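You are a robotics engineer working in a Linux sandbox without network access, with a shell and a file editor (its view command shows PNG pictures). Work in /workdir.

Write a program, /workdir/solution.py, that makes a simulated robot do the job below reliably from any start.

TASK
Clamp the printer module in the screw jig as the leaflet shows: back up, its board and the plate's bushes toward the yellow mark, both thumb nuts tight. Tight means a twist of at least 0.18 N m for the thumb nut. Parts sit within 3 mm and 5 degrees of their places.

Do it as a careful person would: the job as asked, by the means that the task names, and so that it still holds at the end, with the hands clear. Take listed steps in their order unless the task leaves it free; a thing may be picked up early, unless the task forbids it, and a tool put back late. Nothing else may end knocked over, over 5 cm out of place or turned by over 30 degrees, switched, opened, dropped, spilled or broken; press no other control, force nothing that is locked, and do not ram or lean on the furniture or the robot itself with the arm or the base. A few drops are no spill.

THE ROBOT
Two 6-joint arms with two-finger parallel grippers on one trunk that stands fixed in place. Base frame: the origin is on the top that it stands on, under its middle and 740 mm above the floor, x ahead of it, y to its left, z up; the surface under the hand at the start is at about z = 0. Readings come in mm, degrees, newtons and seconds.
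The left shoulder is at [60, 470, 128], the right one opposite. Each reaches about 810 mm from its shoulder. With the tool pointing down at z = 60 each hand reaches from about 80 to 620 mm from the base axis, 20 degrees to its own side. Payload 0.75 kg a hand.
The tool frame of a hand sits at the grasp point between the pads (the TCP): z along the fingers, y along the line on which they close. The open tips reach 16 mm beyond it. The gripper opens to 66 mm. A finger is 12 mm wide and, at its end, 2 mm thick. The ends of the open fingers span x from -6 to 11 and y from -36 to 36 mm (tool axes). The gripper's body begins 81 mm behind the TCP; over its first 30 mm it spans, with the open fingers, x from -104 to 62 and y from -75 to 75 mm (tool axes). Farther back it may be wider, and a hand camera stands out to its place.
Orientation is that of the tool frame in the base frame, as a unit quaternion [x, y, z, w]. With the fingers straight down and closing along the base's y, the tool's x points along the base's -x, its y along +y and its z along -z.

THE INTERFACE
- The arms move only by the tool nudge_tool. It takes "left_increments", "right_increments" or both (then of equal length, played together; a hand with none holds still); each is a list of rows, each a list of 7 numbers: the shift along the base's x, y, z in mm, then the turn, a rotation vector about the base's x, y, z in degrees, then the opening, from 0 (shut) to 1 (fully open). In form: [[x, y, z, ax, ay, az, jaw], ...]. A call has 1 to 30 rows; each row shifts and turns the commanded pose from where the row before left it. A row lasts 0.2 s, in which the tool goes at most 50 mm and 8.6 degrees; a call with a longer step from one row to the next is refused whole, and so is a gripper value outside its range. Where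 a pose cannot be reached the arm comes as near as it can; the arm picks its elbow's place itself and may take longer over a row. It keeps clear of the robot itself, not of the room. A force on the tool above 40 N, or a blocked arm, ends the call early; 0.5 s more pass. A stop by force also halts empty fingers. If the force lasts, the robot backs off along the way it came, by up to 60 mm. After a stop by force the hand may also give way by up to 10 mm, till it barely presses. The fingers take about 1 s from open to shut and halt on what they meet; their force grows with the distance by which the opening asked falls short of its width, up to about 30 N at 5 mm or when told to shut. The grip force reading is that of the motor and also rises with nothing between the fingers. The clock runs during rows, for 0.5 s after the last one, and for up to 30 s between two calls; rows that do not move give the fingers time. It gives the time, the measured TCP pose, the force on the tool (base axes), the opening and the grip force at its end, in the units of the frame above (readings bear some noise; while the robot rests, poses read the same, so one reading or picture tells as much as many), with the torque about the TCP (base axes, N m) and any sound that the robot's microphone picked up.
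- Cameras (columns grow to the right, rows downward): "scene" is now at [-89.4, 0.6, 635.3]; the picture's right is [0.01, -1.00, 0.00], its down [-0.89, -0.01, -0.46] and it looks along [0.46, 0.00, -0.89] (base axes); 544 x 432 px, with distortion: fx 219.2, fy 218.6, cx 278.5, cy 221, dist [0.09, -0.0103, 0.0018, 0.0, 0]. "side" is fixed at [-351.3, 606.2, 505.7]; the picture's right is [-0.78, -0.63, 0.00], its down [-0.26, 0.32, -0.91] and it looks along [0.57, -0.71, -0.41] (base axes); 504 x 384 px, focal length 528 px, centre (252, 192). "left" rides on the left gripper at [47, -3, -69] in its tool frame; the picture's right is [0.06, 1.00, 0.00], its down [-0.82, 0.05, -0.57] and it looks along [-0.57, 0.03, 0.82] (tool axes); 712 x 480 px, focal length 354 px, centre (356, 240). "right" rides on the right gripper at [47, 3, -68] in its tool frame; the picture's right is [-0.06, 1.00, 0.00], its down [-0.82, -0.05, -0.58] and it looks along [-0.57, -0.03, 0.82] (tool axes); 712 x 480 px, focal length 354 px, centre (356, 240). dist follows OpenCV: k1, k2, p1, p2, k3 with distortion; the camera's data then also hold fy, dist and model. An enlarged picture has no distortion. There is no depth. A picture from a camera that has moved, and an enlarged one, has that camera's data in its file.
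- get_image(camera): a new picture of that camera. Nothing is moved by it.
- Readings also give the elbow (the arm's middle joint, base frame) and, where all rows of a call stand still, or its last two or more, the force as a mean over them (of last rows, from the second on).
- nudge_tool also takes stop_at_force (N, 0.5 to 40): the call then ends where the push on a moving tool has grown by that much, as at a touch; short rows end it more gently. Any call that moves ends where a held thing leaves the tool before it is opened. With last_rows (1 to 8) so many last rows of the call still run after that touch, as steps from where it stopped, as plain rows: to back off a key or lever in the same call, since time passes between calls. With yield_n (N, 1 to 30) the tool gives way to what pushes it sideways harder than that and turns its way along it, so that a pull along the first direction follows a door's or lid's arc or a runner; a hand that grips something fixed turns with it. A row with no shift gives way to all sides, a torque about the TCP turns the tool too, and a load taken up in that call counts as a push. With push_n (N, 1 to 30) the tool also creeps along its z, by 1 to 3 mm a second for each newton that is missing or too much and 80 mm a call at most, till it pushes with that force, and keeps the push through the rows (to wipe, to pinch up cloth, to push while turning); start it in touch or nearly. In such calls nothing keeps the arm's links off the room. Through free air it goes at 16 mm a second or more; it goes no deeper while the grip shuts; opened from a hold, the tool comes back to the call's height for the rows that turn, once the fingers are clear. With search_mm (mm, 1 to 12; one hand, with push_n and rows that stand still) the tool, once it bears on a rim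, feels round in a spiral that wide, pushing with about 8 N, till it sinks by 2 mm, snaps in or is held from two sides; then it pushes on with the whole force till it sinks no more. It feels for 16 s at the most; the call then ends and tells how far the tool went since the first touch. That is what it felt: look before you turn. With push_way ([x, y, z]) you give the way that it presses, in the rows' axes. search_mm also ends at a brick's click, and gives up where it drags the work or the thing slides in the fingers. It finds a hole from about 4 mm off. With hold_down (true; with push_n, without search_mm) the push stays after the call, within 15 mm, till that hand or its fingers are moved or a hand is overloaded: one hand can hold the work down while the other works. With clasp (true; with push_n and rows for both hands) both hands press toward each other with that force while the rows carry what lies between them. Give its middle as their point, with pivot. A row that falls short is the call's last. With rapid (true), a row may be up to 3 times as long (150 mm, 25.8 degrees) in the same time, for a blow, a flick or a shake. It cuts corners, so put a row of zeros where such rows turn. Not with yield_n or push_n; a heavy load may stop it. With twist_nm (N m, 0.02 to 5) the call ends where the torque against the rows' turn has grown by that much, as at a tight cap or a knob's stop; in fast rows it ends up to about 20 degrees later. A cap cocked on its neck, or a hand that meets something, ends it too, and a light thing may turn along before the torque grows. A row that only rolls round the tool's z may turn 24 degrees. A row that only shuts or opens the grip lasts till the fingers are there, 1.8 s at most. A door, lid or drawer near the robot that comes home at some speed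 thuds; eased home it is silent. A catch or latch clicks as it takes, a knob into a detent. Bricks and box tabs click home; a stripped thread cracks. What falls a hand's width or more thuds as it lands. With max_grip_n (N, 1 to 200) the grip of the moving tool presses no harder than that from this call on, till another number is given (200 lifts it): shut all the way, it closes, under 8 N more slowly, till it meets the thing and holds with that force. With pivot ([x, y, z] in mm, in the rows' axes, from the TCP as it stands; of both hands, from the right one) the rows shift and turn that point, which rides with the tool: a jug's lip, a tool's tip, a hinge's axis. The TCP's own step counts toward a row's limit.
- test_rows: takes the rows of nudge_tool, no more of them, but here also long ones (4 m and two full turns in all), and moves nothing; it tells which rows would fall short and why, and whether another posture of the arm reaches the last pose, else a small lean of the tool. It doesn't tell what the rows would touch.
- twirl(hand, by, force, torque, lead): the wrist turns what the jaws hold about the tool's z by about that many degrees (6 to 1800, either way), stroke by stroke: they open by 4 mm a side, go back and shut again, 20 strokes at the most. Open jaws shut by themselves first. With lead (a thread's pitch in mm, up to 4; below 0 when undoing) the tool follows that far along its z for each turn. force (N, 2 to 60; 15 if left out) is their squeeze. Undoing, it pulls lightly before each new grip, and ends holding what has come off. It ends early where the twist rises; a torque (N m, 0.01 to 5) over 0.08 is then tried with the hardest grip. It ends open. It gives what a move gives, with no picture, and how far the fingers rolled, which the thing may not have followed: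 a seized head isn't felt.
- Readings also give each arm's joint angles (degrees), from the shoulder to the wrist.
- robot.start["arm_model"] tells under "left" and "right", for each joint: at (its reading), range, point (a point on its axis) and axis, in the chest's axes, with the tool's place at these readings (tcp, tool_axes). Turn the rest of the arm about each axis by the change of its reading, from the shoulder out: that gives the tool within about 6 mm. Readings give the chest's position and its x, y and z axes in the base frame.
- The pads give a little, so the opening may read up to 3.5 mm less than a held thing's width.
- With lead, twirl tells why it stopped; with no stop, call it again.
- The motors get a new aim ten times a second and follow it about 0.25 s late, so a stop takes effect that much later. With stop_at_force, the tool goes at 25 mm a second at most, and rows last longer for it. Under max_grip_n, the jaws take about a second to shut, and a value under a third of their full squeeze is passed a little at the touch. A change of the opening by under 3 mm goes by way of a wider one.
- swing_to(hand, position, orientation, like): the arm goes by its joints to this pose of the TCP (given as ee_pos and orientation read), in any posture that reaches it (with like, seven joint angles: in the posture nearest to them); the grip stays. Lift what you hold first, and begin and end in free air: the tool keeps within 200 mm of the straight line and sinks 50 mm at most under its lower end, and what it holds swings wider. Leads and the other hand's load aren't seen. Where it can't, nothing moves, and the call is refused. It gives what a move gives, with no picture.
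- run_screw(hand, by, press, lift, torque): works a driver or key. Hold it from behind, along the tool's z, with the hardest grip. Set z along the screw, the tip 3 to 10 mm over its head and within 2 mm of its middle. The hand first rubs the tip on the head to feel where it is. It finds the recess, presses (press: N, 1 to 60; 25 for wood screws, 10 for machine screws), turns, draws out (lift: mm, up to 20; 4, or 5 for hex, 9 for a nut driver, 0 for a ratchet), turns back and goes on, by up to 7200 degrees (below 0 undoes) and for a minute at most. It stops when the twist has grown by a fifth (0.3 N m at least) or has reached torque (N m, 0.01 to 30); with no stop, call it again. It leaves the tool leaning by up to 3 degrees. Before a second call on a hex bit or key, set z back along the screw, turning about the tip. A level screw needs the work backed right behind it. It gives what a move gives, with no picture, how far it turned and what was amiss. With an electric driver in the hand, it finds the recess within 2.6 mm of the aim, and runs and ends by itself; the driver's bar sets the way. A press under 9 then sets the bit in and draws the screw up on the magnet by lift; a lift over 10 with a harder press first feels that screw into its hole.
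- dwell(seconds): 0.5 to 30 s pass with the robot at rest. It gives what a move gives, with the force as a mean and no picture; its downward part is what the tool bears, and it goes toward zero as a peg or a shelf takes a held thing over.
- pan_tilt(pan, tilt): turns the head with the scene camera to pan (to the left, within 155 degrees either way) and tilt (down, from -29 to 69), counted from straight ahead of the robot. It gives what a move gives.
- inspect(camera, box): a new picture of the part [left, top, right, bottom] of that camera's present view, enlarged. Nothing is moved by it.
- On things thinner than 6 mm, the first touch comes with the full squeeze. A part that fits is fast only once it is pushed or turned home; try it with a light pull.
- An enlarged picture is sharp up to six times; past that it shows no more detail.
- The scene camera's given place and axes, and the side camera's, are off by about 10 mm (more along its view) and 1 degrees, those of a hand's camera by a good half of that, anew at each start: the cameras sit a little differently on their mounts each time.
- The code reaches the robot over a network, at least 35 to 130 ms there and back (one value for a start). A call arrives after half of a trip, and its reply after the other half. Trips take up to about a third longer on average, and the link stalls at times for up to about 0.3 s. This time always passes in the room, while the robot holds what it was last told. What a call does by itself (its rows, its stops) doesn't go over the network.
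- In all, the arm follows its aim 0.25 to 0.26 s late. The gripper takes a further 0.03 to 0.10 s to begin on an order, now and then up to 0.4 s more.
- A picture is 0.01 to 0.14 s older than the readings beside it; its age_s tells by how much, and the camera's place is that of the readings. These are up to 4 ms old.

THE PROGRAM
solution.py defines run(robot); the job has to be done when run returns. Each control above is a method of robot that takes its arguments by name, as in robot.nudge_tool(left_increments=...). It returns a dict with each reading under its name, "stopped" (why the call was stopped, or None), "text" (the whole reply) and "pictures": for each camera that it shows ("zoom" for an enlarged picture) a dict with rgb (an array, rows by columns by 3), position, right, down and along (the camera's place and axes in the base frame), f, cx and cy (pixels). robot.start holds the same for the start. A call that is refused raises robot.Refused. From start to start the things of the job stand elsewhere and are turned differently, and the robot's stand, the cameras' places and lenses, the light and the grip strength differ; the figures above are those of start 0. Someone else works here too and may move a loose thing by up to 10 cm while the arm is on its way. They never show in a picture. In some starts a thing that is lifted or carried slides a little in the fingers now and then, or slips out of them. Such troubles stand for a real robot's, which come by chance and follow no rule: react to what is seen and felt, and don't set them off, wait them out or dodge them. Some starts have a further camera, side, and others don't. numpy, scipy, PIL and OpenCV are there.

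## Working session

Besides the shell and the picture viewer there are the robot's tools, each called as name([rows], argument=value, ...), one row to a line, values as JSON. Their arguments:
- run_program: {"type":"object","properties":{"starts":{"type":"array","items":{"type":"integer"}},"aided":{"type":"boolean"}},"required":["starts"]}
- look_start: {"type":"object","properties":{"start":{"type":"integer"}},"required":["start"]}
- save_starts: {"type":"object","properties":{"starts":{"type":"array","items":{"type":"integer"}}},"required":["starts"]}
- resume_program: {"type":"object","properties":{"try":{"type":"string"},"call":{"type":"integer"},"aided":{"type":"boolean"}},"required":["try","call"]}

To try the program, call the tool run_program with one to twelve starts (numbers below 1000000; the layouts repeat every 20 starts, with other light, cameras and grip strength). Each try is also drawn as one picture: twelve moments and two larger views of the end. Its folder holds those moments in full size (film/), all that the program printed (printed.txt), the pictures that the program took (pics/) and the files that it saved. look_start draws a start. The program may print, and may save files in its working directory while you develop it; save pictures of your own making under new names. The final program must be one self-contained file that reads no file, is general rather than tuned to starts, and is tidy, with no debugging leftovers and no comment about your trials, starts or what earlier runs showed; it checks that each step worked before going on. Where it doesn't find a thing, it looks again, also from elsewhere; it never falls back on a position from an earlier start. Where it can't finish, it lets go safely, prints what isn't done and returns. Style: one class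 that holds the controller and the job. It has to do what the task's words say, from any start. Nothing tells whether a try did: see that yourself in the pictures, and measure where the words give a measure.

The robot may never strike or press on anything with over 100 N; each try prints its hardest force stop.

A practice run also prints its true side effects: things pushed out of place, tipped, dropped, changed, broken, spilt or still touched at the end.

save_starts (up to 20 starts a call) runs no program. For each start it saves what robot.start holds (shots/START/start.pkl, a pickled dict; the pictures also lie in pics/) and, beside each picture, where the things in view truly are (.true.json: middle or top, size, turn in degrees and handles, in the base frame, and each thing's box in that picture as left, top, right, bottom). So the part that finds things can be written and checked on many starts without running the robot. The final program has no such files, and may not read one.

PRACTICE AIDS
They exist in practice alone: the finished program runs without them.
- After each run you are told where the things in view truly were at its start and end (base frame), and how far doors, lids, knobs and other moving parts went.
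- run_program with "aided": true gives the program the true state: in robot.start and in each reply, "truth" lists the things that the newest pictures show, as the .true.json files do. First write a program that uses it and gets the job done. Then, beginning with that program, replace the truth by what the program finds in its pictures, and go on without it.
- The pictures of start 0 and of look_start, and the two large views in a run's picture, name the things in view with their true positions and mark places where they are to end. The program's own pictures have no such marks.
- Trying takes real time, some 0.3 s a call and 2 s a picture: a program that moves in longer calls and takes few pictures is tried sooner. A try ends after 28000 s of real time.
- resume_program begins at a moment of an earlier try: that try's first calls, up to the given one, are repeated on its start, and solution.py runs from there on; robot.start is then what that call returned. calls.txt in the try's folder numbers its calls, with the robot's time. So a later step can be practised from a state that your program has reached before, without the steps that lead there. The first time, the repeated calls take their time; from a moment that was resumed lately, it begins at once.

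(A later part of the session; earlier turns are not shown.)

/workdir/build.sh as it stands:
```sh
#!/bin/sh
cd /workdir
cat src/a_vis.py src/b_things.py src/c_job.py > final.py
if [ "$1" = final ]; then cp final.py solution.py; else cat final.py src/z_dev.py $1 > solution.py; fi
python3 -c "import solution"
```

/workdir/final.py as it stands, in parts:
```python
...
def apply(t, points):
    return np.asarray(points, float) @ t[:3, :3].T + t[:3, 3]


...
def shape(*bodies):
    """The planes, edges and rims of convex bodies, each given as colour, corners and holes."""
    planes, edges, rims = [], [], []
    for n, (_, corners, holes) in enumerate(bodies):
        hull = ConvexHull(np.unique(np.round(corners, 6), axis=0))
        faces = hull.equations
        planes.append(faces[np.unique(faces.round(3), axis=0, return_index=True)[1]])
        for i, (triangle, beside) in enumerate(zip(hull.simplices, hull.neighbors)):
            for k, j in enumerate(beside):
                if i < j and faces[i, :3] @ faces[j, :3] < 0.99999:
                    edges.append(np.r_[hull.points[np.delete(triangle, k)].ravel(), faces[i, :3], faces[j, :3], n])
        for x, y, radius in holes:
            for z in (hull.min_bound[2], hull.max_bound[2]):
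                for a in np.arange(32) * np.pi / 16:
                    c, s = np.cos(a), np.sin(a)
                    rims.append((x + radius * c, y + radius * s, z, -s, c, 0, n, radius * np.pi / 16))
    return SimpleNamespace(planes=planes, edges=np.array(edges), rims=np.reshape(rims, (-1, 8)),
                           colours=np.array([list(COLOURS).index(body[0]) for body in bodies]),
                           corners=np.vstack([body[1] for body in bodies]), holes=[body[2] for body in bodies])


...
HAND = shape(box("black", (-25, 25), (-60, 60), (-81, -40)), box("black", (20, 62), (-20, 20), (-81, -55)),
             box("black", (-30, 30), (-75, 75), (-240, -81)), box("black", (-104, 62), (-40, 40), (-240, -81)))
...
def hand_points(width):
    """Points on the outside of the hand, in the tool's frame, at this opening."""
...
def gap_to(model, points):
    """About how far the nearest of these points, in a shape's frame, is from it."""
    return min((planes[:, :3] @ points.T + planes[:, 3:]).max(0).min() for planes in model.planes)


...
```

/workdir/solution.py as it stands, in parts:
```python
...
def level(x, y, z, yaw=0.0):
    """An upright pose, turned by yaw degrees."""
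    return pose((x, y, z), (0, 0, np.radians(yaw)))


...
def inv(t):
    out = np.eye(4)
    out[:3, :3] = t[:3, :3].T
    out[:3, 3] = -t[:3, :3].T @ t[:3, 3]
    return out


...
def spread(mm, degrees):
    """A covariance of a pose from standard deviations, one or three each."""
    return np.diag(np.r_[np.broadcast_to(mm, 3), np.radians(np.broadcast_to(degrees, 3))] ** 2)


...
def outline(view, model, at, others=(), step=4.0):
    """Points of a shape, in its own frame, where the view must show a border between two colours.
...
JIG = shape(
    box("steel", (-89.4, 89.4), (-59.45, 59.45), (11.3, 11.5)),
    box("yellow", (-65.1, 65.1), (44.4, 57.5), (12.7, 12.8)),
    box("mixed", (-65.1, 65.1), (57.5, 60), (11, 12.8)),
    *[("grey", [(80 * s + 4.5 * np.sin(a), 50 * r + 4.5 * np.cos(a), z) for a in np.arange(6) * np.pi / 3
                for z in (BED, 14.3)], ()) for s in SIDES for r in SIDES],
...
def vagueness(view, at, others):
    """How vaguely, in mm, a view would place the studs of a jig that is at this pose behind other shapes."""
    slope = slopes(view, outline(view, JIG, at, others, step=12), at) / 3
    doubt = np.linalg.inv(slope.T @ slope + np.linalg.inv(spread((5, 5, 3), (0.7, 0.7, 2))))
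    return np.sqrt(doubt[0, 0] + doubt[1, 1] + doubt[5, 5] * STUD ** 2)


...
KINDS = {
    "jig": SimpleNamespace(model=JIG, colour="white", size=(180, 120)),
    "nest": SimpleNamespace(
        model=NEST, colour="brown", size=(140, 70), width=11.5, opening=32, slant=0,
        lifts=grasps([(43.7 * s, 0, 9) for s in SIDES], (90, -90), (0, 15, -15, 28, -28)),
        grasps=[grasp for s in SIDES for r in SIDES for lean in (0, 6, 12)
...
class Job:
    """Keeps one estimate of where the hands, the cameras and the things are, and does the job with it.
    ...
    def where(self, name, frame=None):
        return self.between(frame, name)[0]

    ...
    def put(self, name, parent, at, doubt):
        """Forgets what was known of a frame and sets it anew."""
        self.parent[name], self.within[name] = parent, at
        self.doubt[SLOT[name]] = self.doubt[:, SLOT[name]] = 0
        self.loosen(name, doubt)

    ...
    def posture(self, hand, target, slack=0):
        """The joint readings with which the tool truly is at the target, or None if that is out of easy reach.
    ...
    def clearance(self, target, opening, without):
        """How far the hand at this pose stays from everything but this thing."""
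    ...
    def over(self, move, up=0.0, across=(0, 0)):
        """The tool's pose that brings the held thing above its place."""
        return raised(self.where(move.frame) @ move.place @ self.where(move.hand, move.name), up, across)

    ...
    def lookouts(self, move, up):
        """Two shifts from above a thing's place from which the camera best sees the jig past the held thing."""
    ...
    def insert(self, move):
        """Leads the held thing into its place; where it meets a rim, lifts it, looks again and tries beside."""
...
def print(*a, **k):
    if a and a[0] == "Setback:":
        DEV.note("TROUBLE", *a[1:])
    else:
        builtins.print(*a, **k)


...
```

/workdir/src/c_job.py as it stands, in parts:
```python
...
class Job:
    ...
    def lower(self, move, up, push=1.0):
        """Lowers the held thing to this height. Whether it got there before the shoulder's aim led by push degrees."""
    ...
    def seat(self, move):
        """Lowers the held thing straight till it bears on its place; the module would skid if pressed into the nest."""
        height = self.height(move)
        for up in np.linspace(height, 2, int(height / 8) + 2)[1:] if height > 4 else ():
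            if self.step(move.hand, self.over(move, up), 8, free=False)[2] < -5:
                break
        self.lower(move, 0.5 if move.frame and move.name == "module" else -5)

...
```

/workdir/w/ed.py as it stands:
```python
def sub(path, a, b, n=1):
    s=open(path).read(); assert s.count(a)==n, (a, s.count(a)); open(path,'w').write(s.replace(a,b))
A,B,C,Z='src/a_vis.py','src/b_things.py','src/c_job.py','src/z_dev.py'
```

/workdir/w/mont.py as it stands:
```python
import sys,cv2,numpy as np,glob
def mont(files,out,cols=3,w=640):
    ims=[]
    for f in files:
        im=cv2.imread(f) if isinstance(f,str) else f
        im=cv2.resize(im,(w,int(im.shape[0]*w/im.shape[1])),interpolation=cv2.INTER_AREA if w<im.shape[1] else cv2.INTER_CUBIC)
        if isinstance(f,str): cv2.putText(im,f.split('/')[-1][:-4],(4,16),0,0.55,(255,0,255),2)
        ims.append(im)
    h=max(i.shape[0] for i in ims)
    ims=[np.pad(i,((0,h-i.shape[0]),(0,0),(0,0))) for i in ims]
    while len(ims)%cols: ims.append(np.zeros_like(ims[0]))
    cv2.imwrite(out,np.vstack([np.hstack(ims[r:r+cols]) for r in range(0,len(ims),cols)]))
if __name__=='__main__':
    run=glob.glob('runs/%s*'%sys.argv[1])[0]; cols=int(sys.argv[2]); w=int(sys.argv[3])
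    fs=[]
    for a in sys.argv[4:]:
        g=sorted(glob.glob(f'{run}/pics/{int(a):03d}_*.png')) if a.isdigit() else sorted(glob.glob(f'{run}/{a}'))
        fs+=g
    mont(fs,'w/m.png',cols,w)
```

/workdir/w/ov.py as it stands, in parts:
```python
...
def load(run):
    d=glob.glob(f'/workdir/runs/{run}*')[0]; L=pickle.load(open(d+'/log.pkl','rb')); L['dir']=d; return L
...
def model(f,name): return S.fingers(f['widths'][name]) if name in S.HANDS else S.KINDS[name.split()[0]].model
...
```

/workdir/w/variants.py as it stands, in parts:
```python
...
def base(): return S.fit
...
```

```bash
cd /workdir && awk -F'[][|]' '$2>=104 && $2<=160' runs/026_start119/notes.txt | cut -c1-190; echo ...; awk -F'[][|]' '$2>=196 && $2<=250' runs/026_start119/notes.txt | grep -E "PLAN|true|dip|slid|placed" | cut -c1-190
```

```text
[104|143]   see jig l sup 0.96 n 235 sur 0.63 [-0.32  0.49  0.16  0.26 -0.14  0.22] 
[104|143]   see module l sup 0.98 n 219 sur 0.28 [-0.09  0.11 -0.46  0.03  0.15  0.14] 
[104|143] placed module True [ 0.97  0.09  0.38  0.08 -0.08 -0.06]
[104|143] PLAN plate [ 267.22 -454.      0.01] right cost 2.12 grasp [ 0.  -3.4 26. ] [-0.  1. -0.] to jig [ 0.   0.  49.5] 0.8s
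[106|150]     step l 501.1 left [ 0.82 -1.34 -1.79  0.07  0.4  -0.14] lag [-0.06 -1.37 -0.91 -0.08  0.41  0.1 ] F [1.0, -1.1, -5.9]
[108|154]     step r 188.5 left [-0.43 -0.98 -1.18  0.22  0.1  -0.35] lag [-0.71 -1.23  0.34  0.07 -0.4  -0.43] F [9.6, 2.7, 4.3]
[109|154]   see plate r sup 0.99 n 237 sur 3.0 [22.72 -9.03 -0.49  0.85 -5.02 -7.23] 
[110|156]     step r 73.0 left [-0.52  0.51 -0.98 -0.02  0.22  0.48] lag [-0.09  0.07  0.27  0.17 -0.35 -0.15] F [-0.3, 1.4, 6.3]
[111|156]   see plate r sup 0.96 n 338 sur 1.91 [ 2.57 -0.88  1.32  0.92  0.18 -0.08] 
[112|158]     step r 40.5 left [-1.05  0.73 -1.16  0.11  0.42 -0.24] lag [-0.12  0.24 -0.82  0.04 -0.23 -0.05] F [-7.5, 0.0, 0.8]
[113|158]   see plate r sup 0.94 n 431 sur 1.4 [ 0.71 -0.57  1.27  0.33 -0.06  0.08] 
[114|160]     step r 5.1 left [ 0.4   0.76  0.14  0.14 -0.03  0.07] lag [ 0.18  0.1   0.16  0.34 -0.3  -0.09] F [0.4, -1.6, 6.2]
[115|162]     step r 24.9 left [ 0.7  -0.56  0.18 -0.13 -0.19  0.01] lag [ 0.15  0.04  0.2   0.   -0.42 -0.07] F [1.0, -1.3, 6.5]
[117|164] grip right 0 -> 31.2 23.0
[118|166]     step r 25.0 left [-1.86 -0.23 -0.17 -0.07  0.3  -0.17] lag [-0.05 -1.54 -0.69 -0.02  0.51  0.21] F [0.8, 0.7, -10.0]
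[119|166]   see plate r sup 0.86 n 435 sur 0.65 [ 0.56 -0.15  0.72  0.43 -0.1   0.04] 
[119|166]   see+ plate r sup 0.86 n 434 sur 0.43 [ 0.55 -0.15  0.72  0.43 -0.11  0.04] 
[120|169]     step r 20.0 left [-0.66  0.18 -0.17  0.13 -0.06  0.47] lag [-0.1  -1.63 -0.61  0.12  0.27 -0.38] F [1.7, -1.5, -9.9]
[121|170]     step r 41.0 left [ 0.95  0.38  1.5  -0.18  0.17 -0.34] lag [ 0.14 -1.32 -1.19 -0.06  0.77  0.26] F [1.7, 1.5, -9.0]
[124|180]     step r 432.5 left [-0.17  0.1   2.06  0.35  0.   -0.06] lag [ 0.13 -0.29 -0.78 -0.06  0.31 -0.11] F [-3.0, -13.0, -3.5]
[125|180]   see plate r sup 0.84 n 418 sur 0.7 [-0.14 -0.38 -0.12 -0.04 -0.03 -0.24] 
[125|180]   see+ plate r sup 0.84 n 417 sur 0.29 [-0.14 -0.38 -0.11 -0.1  -0.03 -0.25] 
[125|180]   see jig r sup 0.29 n 10 sur 0.6 [ 0.4   3.25  0.1   0.13 -0.02  0.02] BAD
[125|180]   true [('plate', [162.0, -26.0, 93.0], -90.0, 0)] est [153.33 -36.86  84.84] off [-56.35 -56.87  35.35  -0.01  -0.36  -0.16]
[126|183]     step r 89.7 left [-0.34 -0.61 -0.21  0.07 -0.05  0.15] lag [-0.13 -2.27  0.44  0.15 -0.51 -0.24] F [4.6, 12.2, -0.3]
[127|183]   see plate r sup 0.82 n 364 sur 0.54 [ 0.12  0.2  -0.02  0.28  0.1   0.11] 
[127|183]   see+ plate r sup 0.8 n 362 sur 0.31 [ 0.16  0.26 -0.04  0.48  0.15  0.22] 
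[127|183]   see jig r sup 0.41 n 9 sur 0.71 [-0.    3.77  0.98  0.27  0.13 -0.29] BAD
[127|183]   true [('plate', [192.0, -111.0, 87.0], -90.0, 0)] est [ 182.25 -121.11   78.2 ] off [ 27.83 -27.73  28.71   0.12   0.02  -0.07]
[128|186]     step r 39.3 left [-0.05 -0.35 -0.14  0.07 -0.23  0.16] lag [-0.06 -0.25 -0.59 -0.02  0.12 -0.18] F [-5.6, -11.7, -3.5]
[129|186]   see plate r sup 0.79 n 379 sur 0.33 [0.06 0.05 0.01 0.13 0.   0.17] 
[129|186]   see+ plate r sup 0.79 n 381 sur 0.14 [0.06 0.06 0.   0.16 0.01 0.18] 
[129|186]   see jig r sup 0.0 n 0 sur 0.0 [0. 0. 0. 0. 0. 0.] BAD
[129|186]   true [('plate', [220.0, -82.0, 87.0], -90.0, 1)] est [210.11 -93.06  78.15] off [-0.3   0.05 28.66 -0.15 -0.08 -0.  ]
[130|188]     step r 11.2 left [ 0.28  0.99  1.45  0.17 -0.11 -0.06] lag [-0.02 -0.21  0.06 -0.18 -0.33  0.16] F [-1.3, -2.7, 1.9]
[131|189]     step r 1.8 left [-0.01  0.69  1.25  0.17 -0.11 -0.06] lag [ 0.04 -0.32 -0.84 -0.22  0.28  0.19] F [-3.7, -7.3, 0.4]
[132|189]   see plate r sup 0.78 n 373 sur 0.1 [ 0.02  0.01 -0.    0.07  0.02  0.02] 
[132|189]   see+ plate r sup 0.78 n 375 sur 0.04 [ 0.02  0.01 -0.    0.05  0.02  0.02] 
[132|189]   see jig r sup 0.98 n 61 sur 0.82 [ 4.18 -0.52 -2.97 -0.26 -0.72  0.1 ] 
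[132|189]   true [('plate', [220.0, -84.0, 74.0], -90.0, 1)] est [210.64 -90.8   68.77] off [-2.54  0.25 19.28  0.18  0.58 -0.02]
[133|191]     step r 3.0 left [-0.09 -0.77 -0.5  -0.24  0.17  0.02] lag [-0.18 -0.08  0.16 -0.15  0.5  -0.28] F [-0.3, 2.8, 5.6]
[134|191]   see plate r sup 0.79 n 367 sur 0.57 [-0.16 -0.21  0.01 -0.17 -0.07 -0.23] 
[134|191]   see+ plate r sup 0.78 n 373 sur 0.02 [-0.01  0.    0.01  0.03  0.05  0.  ] 
[134|191]   see jig r sup 0.97 n 60 sur 0.88 [-0.3   0.47  0.08  0.19  0.12  0.03] 
[134|191]   true [('plate', [219.0, -86.0, 73.0], -90.0, 1)] est [209.95 -92.5   67.19] off [-0.83 -0.5  17.7   0.01  0.15 -0.23]
[135|194]     trim [ 0.   -0.21 -0.   -0.  ] -> [-0.68  0.6  17.77  0.23  0.14  0.  ] -1.07 [1.0, 3.6, -0.4]
[136|195]     dip  [0.56 0.   0.   0.  ] -> [-0.79  0.6  17.57  0.23  0.14  0.  ] 0.53 [-3.3, -7.7, 5.9]
[137|196]     dip  [0.56 0.   0.   0.  ] -> [-0.89  0.69 17.37  0.23  0.13  0.12] 1.06 [-3.6, -9.0, 11.0]
[137|196] blocked [-0.89  0.69 17.37  0.23  0.13  0.12]
[139|197]   see plate r sup 0.8 n 365 sur 0.31 [-0.1  -0.06  0.05 -0.05  0.16 -0.03] 
[139|197]   see+ plate r sup 0.81 n 370 sur 0.1 [-0.09 -0.06  0.06 -0.07  0.17 -0.03] 
[139|197]   see jig r sup 0.98 n 61 sur 0.17 [-0.02  0.04 -0.03  0.03  0.04  0.07] 
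[139|197]   true [('plate', [220.0, -85.0, 73.0], -90.0, 0)] est [211.11 -92.31  67.12] off [-1.03  0.66 17.64  0.19  0.27  0.05]
[140|200]     trim [0.   0.   0.11 0.  ] -> [-0.78  0.49 17.75  0.19  0.16  0.05] -1.09 [1.4, 3.3, -1.8]
[141|201]     dip  [0.56 0.   0.   0.  ] -> [-0.79  0.58 17.55  0.19  0.16  0.05] 0.54 [-4.4, -10.8, 3.6]
[142|202]     dip  [0.56 0.   0.   0.  ] -> [-0.99  0.68 17.45  0.19  0.16  0.05] 1.06 [-4.4, -11.4, 8.6]
[142|202] blocked [-0.99  0.68 17.45  0.19  0.16  0.05]
[144|203]   see plate r sup 0.82 n 370 sur 0.2 [-0.03 -0.01  0.04 -0.05  0.11  0.  ] 
[144|203]   see+ plate r sup 0.82 n 371 sur 0.05 [-0.03 -0.02  0.04 -0.05  0.12  0.  ] 
[144|203]   see jig r sup 0.98 n 62 sur 0.08 [ 0.    0.03 -0.03  0.02 -0.    0.02] 
[144|203]   true [('plate', [221.0, -85.0, 73.0], -89.0, 0)] est [211.31 -92.34  67.2 ] off [-1.    0.87 17.71  0.15  0.26  0.04]
[145|206]     trim [ 0.    0.12  0.12 -0.  ] -> [ 0.54 -0.51 18.33 -0.19 -0.08 -0.09] -1.0 [-1.5, -4.5, -3.1]
[146|207]     trim [ 0.  -0.  -0.2 -0. ] -> [-0.84 -0.12 18.44 -0.07  0.27 -0.08] -1.07 [1.0, 1.2, -0.8]
[147|208]     trim [ 0.   -0.12 -0.   -0.  ] -> [-1.29  0.05 18.43 -0.07  0.38 -0.08] -1.09 [3.2, 6.0, 0.1]
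[148|210]     trim [ 0.   -0.12  0.   -0.  ] -> [-1.19  0.14 18.33 -0.07  0.38 -0.08] -1.08 [1.8, 4.9, 0.2]
[149|211]     dip  [0.56 0.   0.   0.  ] -> [-1.1   0.13 17.63 -0.07  0.38 -0.07] 0.53 [-3.2, -7.8, 5.6]
[150|213]     dip  [0.56 0.   0.   0.  ] -> [-1.16  0.25 17.55 -0.07  0.26 -0.07] 1.0 [-4.5, -12.4, 9.9]
[151|214]     dip  [0.56 0.   0.   0.  ] -> [-1.36  0.35 17.55 -0.07  0.26 -0.07] 1.52 [-5.7, -11.9, 14.6]
[151|214] blocked [-1.36  0.35 17.55 -0.07  0.26 -0.07]
[153|215]   see plate r sup 0.8 n 369 sur 0.09 [ 0.03 -0.    0.04 -0.01  0.03 -0.03] 
[153|215]   see+ plate r sup 0.81 n 370 sur 0.06 [ 0.03  0.    0.04 -0.01  0.03 -0.03] 
[153|215]   see jig r sup 0.98 n 61 sur 0.44 [ 0.22 -0.22 -0.03 -0.08 -0.04  0.03] 
[153|215]   true [('plate', [220.0, -85.0, 73.0], -90.0, 1)] est [210.86 -91.89  67.4 ] off [-1.45  0.4  17.92 -0.17  0.32 -0.01]
[154|217]     trim [ 0.   -0.13  0.37  0.  ] -> [-0.4   0.47 18.35 -0.18 -0.04  0.31] -1.11 [-0.3, 1.1, -2.1]
[155|219]     trim [0.   0.   0.11 0.31] -> [ 0.53  0.08 18.63 -0.29 -0.26 -0.04] -1.05 [0.0, 1.1, -2.4]
[156|220]     trim [ 0.   -0.   -0.08 -0.  ] -> [-1.5   0.82 18.54 -0.17  0.2  -0.03] -1.15 [3.5, 5.9, 1.6]
[157|221]     trim [ 0.  -0.   0.1 -0. ] -> [-0.27  0.03 18.71 -0.29 -0.03 -0.03] -0.99 [-0.4, -1.7, -2.6]
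[158|223]     dip  [0.56 0.   0.   0.  ] -> [-0.37 -0.08 18.21 -0.29 -0.02 -0.14] 0.52 [-3.9, -8.3, 4.9]
[159|224]     dip  [0.56 0.   0.   0.  ] -> [-0.53  0.3  17.44 -0.41 -0.37 -0.16] 0.73 [-5.0, -13.1, 8.5]
[160|226]     dip  [0.56 0.   0.   0.  ] -> [-0.73  0.4  17.44 -0.41 -0.37 -0.16] 1.26 [-4.1, -10.6, 13.3]
[160|226] blocked [-0.73  0.4  17.44 -0.41 -0.37 -0.16]
...
[206|293]     dip  [1.06 0.   0.   0.  ] -> [-0.13  0.04  1.55  0.1   0.25 -0.01] 0.88 [-8.2, 0.2, 11.7]
[207|295]     dip  [1.06 0.   0.   0.  ] -> [-0.1   0.1   1.35  0.35  0.15 -0.01] 1.75 [-13.4, 0.0, 24.7]
[216|305] FIND plate True [ 272.34 -452.89    0.01] tilt 0 4 [(0.86, 216), (0.85, 216), (0.85, 216)] 3.7s true [('plate', [271.0, -447.0, 11.0], 82.0, 0)]
[217|305] FIND nut 1 True [312.28 -26.07  -0.  ] tilt 0 6 [(0.92, 217), (0.73, 217), (0.55, 217)] 3.1s true [('nut', [250.0, -248.0, 8.0], -54.0, 0), ('nut', [316.0, -22.0, 8.0], 148.0, 0)]
[219|305] FIND nut 2 True [ 244.56 -251.64   -0.01] tilt 0 12 [(0.97, 218), (0.95, 219), (0.88, 218)] 5.1s true [('nut', [250.0, -248.0, 8.0], -54.0, 0), ('nut', [316.0, -22.0, 8.0], 148.0, 
[219|305] PLAN plate [ 272.38 -452.93    0.01] right cost 2.85 grasp [ 0.   -6.13 25.17] [-0.    0.98  0.17] to jig [ 0.   0.  49.5] 0.5s
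[238|340]   true [('plate', [219.0, -45.0, 94.0], -90.0, 1)] est [208.92 -49.76  87.56] off [-43.32  -2.63  38.08  -0.23  -0.06  -0.39]
[240|343]   true [('plate', [221.0, -168.0, 86.0], -90.0, 1)] est [ 210.33 -171.83   76.12] off [78.63 -1.93 26.67  0.06 -0.72  0.03]
[242|346]   true [('plate', [224.0, -91.0, 87.0], -90.0, 1)] est [212.85 -95.35  76.75] off [ 2.1   0.73 27.28 -0.09 -0.33  0.29]
[246|350]   true [('plate', [221.0, -88.0, 78.0], -90.0, 1)] est [210.56 -92.46  67.62] off [-0.8  -1.56 18.14  0.    0.13 -0.14]
```

```bash
cd /workdir && python3 w/mont.py 026_start119 3 520 v125.jpg v127.jpg v129.jpg v132.jpg v238.jpg v240.jpg; grep -E "see jig" runs/026_start119/notes.txt | sed -n 1,60p | awk -F'[][|]' '$2>=196 && $2<=250'
```

```text
[238|340]   see jig r sup 0.86 n 56 sur 1.03 [ 4.21  2.31 -2.19 -0.03 -0.61  0.11] 
[240|343]   see jig r sup 0.99 n 158 sur 1.09 [ 0.46  2.1   2.79  0.01  0.65 -0.2 ] 
[242|346]   see jig r sup 0.89 n 130 sur 0.49 [-0.31 -0.62  0.02  0.01  0.17  0.06] 
[246|350]   see jig r sup 0.89 n 83 sur 0.23 [ 0.2  -0.03 -0.06 -0.04  0.01  0.01] 
```

View /workdir/w/m.png

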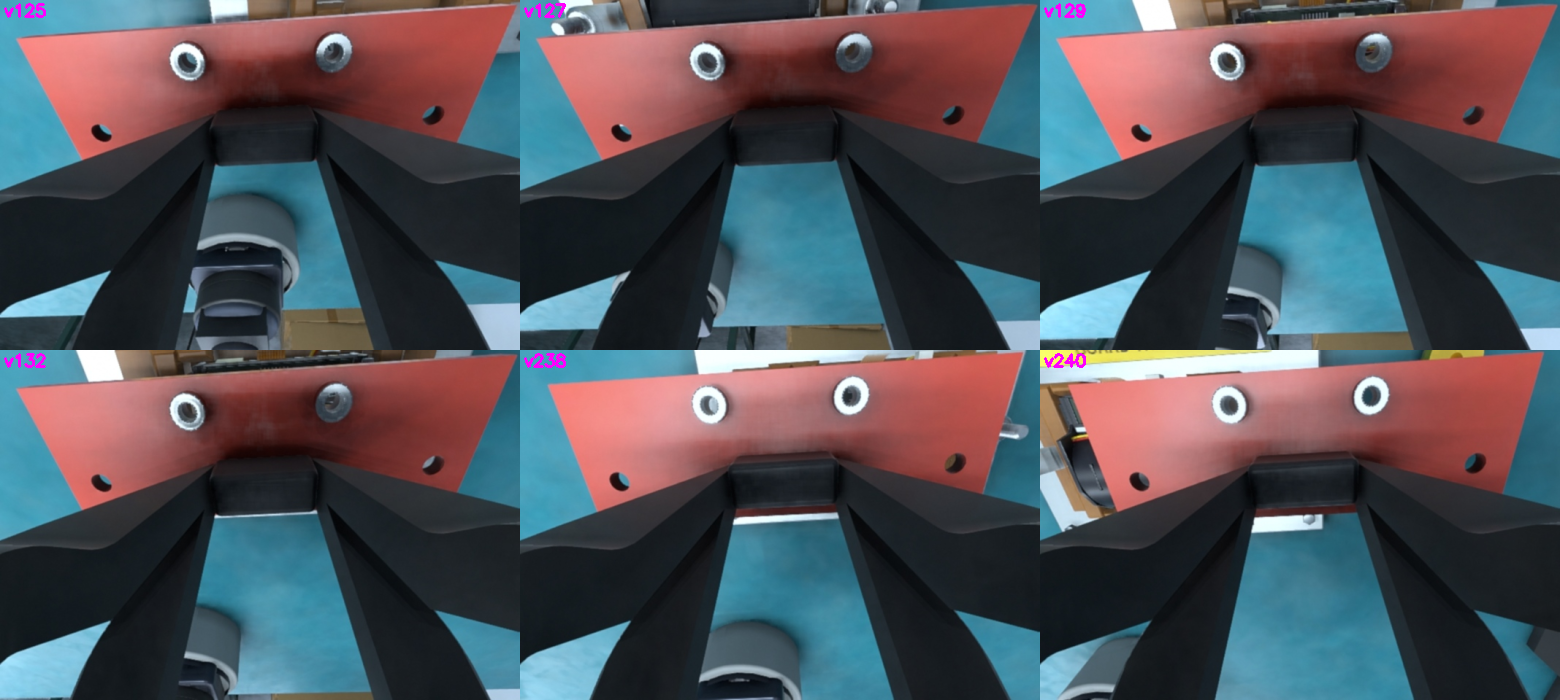

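```bash
cd /workdir && cat > w/t2.py <<'E'
import sys; sys.path.insert(0,'w'); sys.path.insert(0,'.')
from ov import *
from solution import *
L=load(sys.argv[1]); n=int(sys.argv[2]); hand=sys.argv[3]
f=[f for f in L['fits'] if f['n']==n][-1]
fr=f['frames']; base=inv(fr[None])
job=Job(SimpleNamespace(start=pickle.load(open('shots/119/start.pkl','rb'))))
for a in job.arms.values(): a.room=570
for k in ('jig','nest','module','nut 1','nut 2','leaflet'): job.put(k,None,base@fr[k],spread(1,1))
job.put('plate',hand,inv(fr[hand])@fr['plate'],spread(1,1)); job.within[hand+' camera']=inv(fr[hand])
job.arms[hand].width=31; job.done={'nest':0,'module':0}
move=SimpleNamespace(hand=hand,name='plate',frame='jig',place=KINDS['plate'].places[0])
up=28.5; camera=hand+' camera'; self=job
others = ([(self.model(other), self.where(other, camera), False) for other in (hand, move.name)]
                  + [(self.model(other), self.where(other, "jig"), True) for other in self.done])
for across in [(0,0)]+[(reach * np.cos(a), reach * np.sin(a)) for reach in (40, 80,110) for a in np.arange(8) * np.pi / 4]:
    at = self.over(move, up, across)
    jig = inv(at @ self.where(camera, hand)) @ self.where("jig")
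    print(np.round(across), self.posture(hand, at) is not None, '%.0f'%self.clearance(at, 66, move.name), ['%.1f'%vagueness(self.arms[hand].lens, jig @ level(5 * s, 5 * s, 0), others) for s in (-1,0,1)], [len(outline(self.arms[hand].lens,JIG,jig @ level(5 * s, 5 * s, 0),others).points) for s in (-1,0,1)])
print(job.lookouts(move,up))
E
python3 w/t2.py 026_start119 119 right
```

```text
Traceback (most recent call last):
  File "/workdir/w/t2.py", line 19, in <module>
    print(np.round(across), self.posture(hand, at) is not None, '%.0f'%self.clearance(at, 66, move.name), ['%.1f'%vagueness(self.arms[hand].lens, jig @ level(5 * s, 5 * s, 0), others) for s in (-1,0,1)], [len(outline(self.arms[hand].lens,JIG,jig @ level(5 * s, 5 * s, 0),others).points) for s in (-1,0,1)])
    ~~~~~^^^^^^^^^^^^^^^^^^^^^^^^^^^^^^^^^^^^^^^^^^^^^^^^^^^^^^^^^^^^^^^^^^^^^^^^^^^^^^^^^^^^^^^^^^^^^^^^^^^^^^^^^^^^^^^^^^^^^^^^^^^^^^^^^^^^^^^^^^^^^^^^^^^^^^^^^^^^^^^^^^^^^^^^^^^^^^^^^^^^^^^^^^^^^^^^^^^^^^^^^^^^^^^^^^^^^^^^^^^^^^^^^^^^^^^^^^^^^^^^^^^^^^^^^^^^^^^^^^^^^^^^^^^^^^^^^^^^^^^^^^^^^^^^^^^^^^^^^
  File "/workdir/solution.py", line 1481, in print
    if a and a[0] == "Setback:":
             ^^^^^^^^^^^^^^^^^^
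ValueError: The truth value of an array with more than one element is ambiguous. Use a.any() or a.all()
```

```bash
cd /workdir && sed -i 's/from solution import \*/from final import */' w/t2.py && python3 w/t2.py 026_start119 119 right
```

```text
[0 0] True 17 ['2.9', '5.5', '5.5'] [58, 10, 9]
[40.  0.] True 25 ['5.7', '5.6', '5.6'] [58, 56, 56]
[28. 28.] True 14 ['5.6', '2.2', '2.1'] [56, 76, 77]
[ 0. 40.] True 24 ['2.6', '5.5', '5.2'] [57, 8, 50]
[-28.  28.] True 26 ['1.6', '2.9', '5.5'] [28, 27, 8]
[-40.   0.] True 34 ['2.2', '2.8', '5.7'] [35, 27, 12]
[-28. -28.] True 26 ['1.0', '2.8', '5.6'] [42, 25, 4]
[ -0. -40.] True 24 ['1.3', '5.5', '5.5'] [101, 12, 13]
[ 28. -28.] True 14 ['5.6', '1.5', '0.8'] [55, 76, 97]
[80.  0.] True 23 ['6.0', '5.9', '5.8'] [33, 60, 62]
[57. 57.] True 6 ['0.8', '0.8', '0.9'] [167, 165, 138]
[ 0. 80.] True 26 ['1.3', '3.2', '3.3'] [62, 23, 18]
[-57.  57.] True 25 ['3.1', '3.1', '3.1'] [52, 44, 24]
[-80.   0.] True 30 ['0.8', '3.3', '3.5'] [37, 44, 39]
[-57. -57.] True 52 ['3.1', '3.0', '3.2'] [62, 62, 48]
[ -0. -80.] True 26 ['1.0', '2.0', '1.7'] [84, 53, 71]
[ 57. -57.] True 7 ['0.8', '0.8', '0.9'] [172, 169, 148]
[110.   0.] True 16 ['2.6', '5.4', '3.8'] [53, 47, 19]
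[78. 78.] True 13 ['0.9', '0.9', '1.1'] [156, 142, 132]
[  0. 110.] True 26 ['2.6', '5.6', '3.5'] [19, 4, 5]
[-78.  78.] True 8 ['1.4', '0.9', '1.1'] [18, 35, 27]
[-110.    0.] True 15 ['7.4', '7.4', '7.4'] [0, 0, 0]
[-78. -78.] True 52 ['2.9', '0.8', '0.8'] [21, 40, 33]
[  -0. -110.] True 26 ['1.3', '3.6', '3.3'] [33, 11, 23]
[ 78. -78.] True 15 ['0.9', '0.8', '0.8'] [154, 168, 174]
[(np.float64(-56.5685424949238), np.float64(56.568542494923804)), (np.float64(-1.4695761589768237e-14), np.float64(-80.0))]
```

```bash
cd /workdir && cat >> w/t2.py <<'E'
for across in [(57,57),(28,28),(80,0)]:
    target=self.over(move,up,across); points=apply(target,hand_points(66)); print(across,target[:3,3],points[:,2].min())
    for name in ('jig','leaflet','nest','module'):
        m,at=self.model(name),self.where(name)
        print(name,gap_to(m, apply(inv(at), points)), gap_to(HAND, apply(inv(target) @ at, m.corners)))
E
python3 w/t2.py 026_start119 119 right | tail -15
```

```text
(57, 57) [264.24 -37.03 103.7 ] 87.6324269799358
jig 52.12602222437481 81.49760733635927
leaflet 126.58835399972959 143.84093830211904
nest 54.96183917816472 110.57313907918218
module 6.66989189598732 94.5029151522186
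(28, 28) [235.24 -66.03 103.7 ] 87.6324269799358
jig 25.64266782037126 81.5513843535891
leaflet 151.97042896925234 159.15014763007105
nest 54.831002921922504 110.62691609641202
module 14.603243791000619 94.55669216944844
(80, 0) [287.24 -94.03 103.7 ] 87.6324269799358
jig 60.57159088644326 81.31634916442943
leaflet 103.92413175039208 144.36647585996047
nest 68.47803756101325 110.39188090725234
module 22.60972997509615 94.32165698028876
```

```bash
cd /workdir && python3 - <<'E'
import sys; sys.path.insert(0,'w')
from ed import *
sub(A,'''    """The planes, edges and rims of convex bodies, each given as colour, corners and holes."""
    planes, edges, rims = [], [], []
''','''    """The planes, bounds, edges and rims of convex bodies, each given as colour, corners and holes."""
    planes, bounds, edges, rims = [], [], [], []
''')
sub(A,'''        for i, (triangle, beside) in''','''        bounds.append(np.c_[np.r_[np.eye(3), -np.eye(3)], np.r_[-hull.max_bound, hull.min_bound]])
        for i, (triangle, beside) in''')
sub(A,"SimpleNamespace(planes=planes, edges=","SimpleNamespace(planes=planes, bounds=bounds, edges=")
sub(B,'''    return min((planes[:, :3] @ points.T + planes[:, 3:]).max(0).min() for planes in model.planes)
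''','''    hulls = map(np.vstack, zip(model.planes, model.bounds))
    return min((planes[:, :3] @ points.T + planes[:, 3:]).max(0).min() for planes in hulls)
''')
sub(C,'''self.lower(move, 0.5 if move.frame''','''self.lower(move, 1.6 if move.frame''')
E
./build.sh; python3 w/t2.py 026_start119 119 right | tail -16 | head -5
```

```text
[(np.float64(56.56854249492379), np.float64(-56.56854249492382)), (np.float64(56.568542494923804), np.float64(56.5685424949238))]
(57, 57) [264.24 -37.03 103.7 ] 87.6324269799358
jig 52.12602222437481 81.49760733635927
leaflet 126.58835399972959 143.84093830211904
nest 54.96183917816472 110.57313907918218
```

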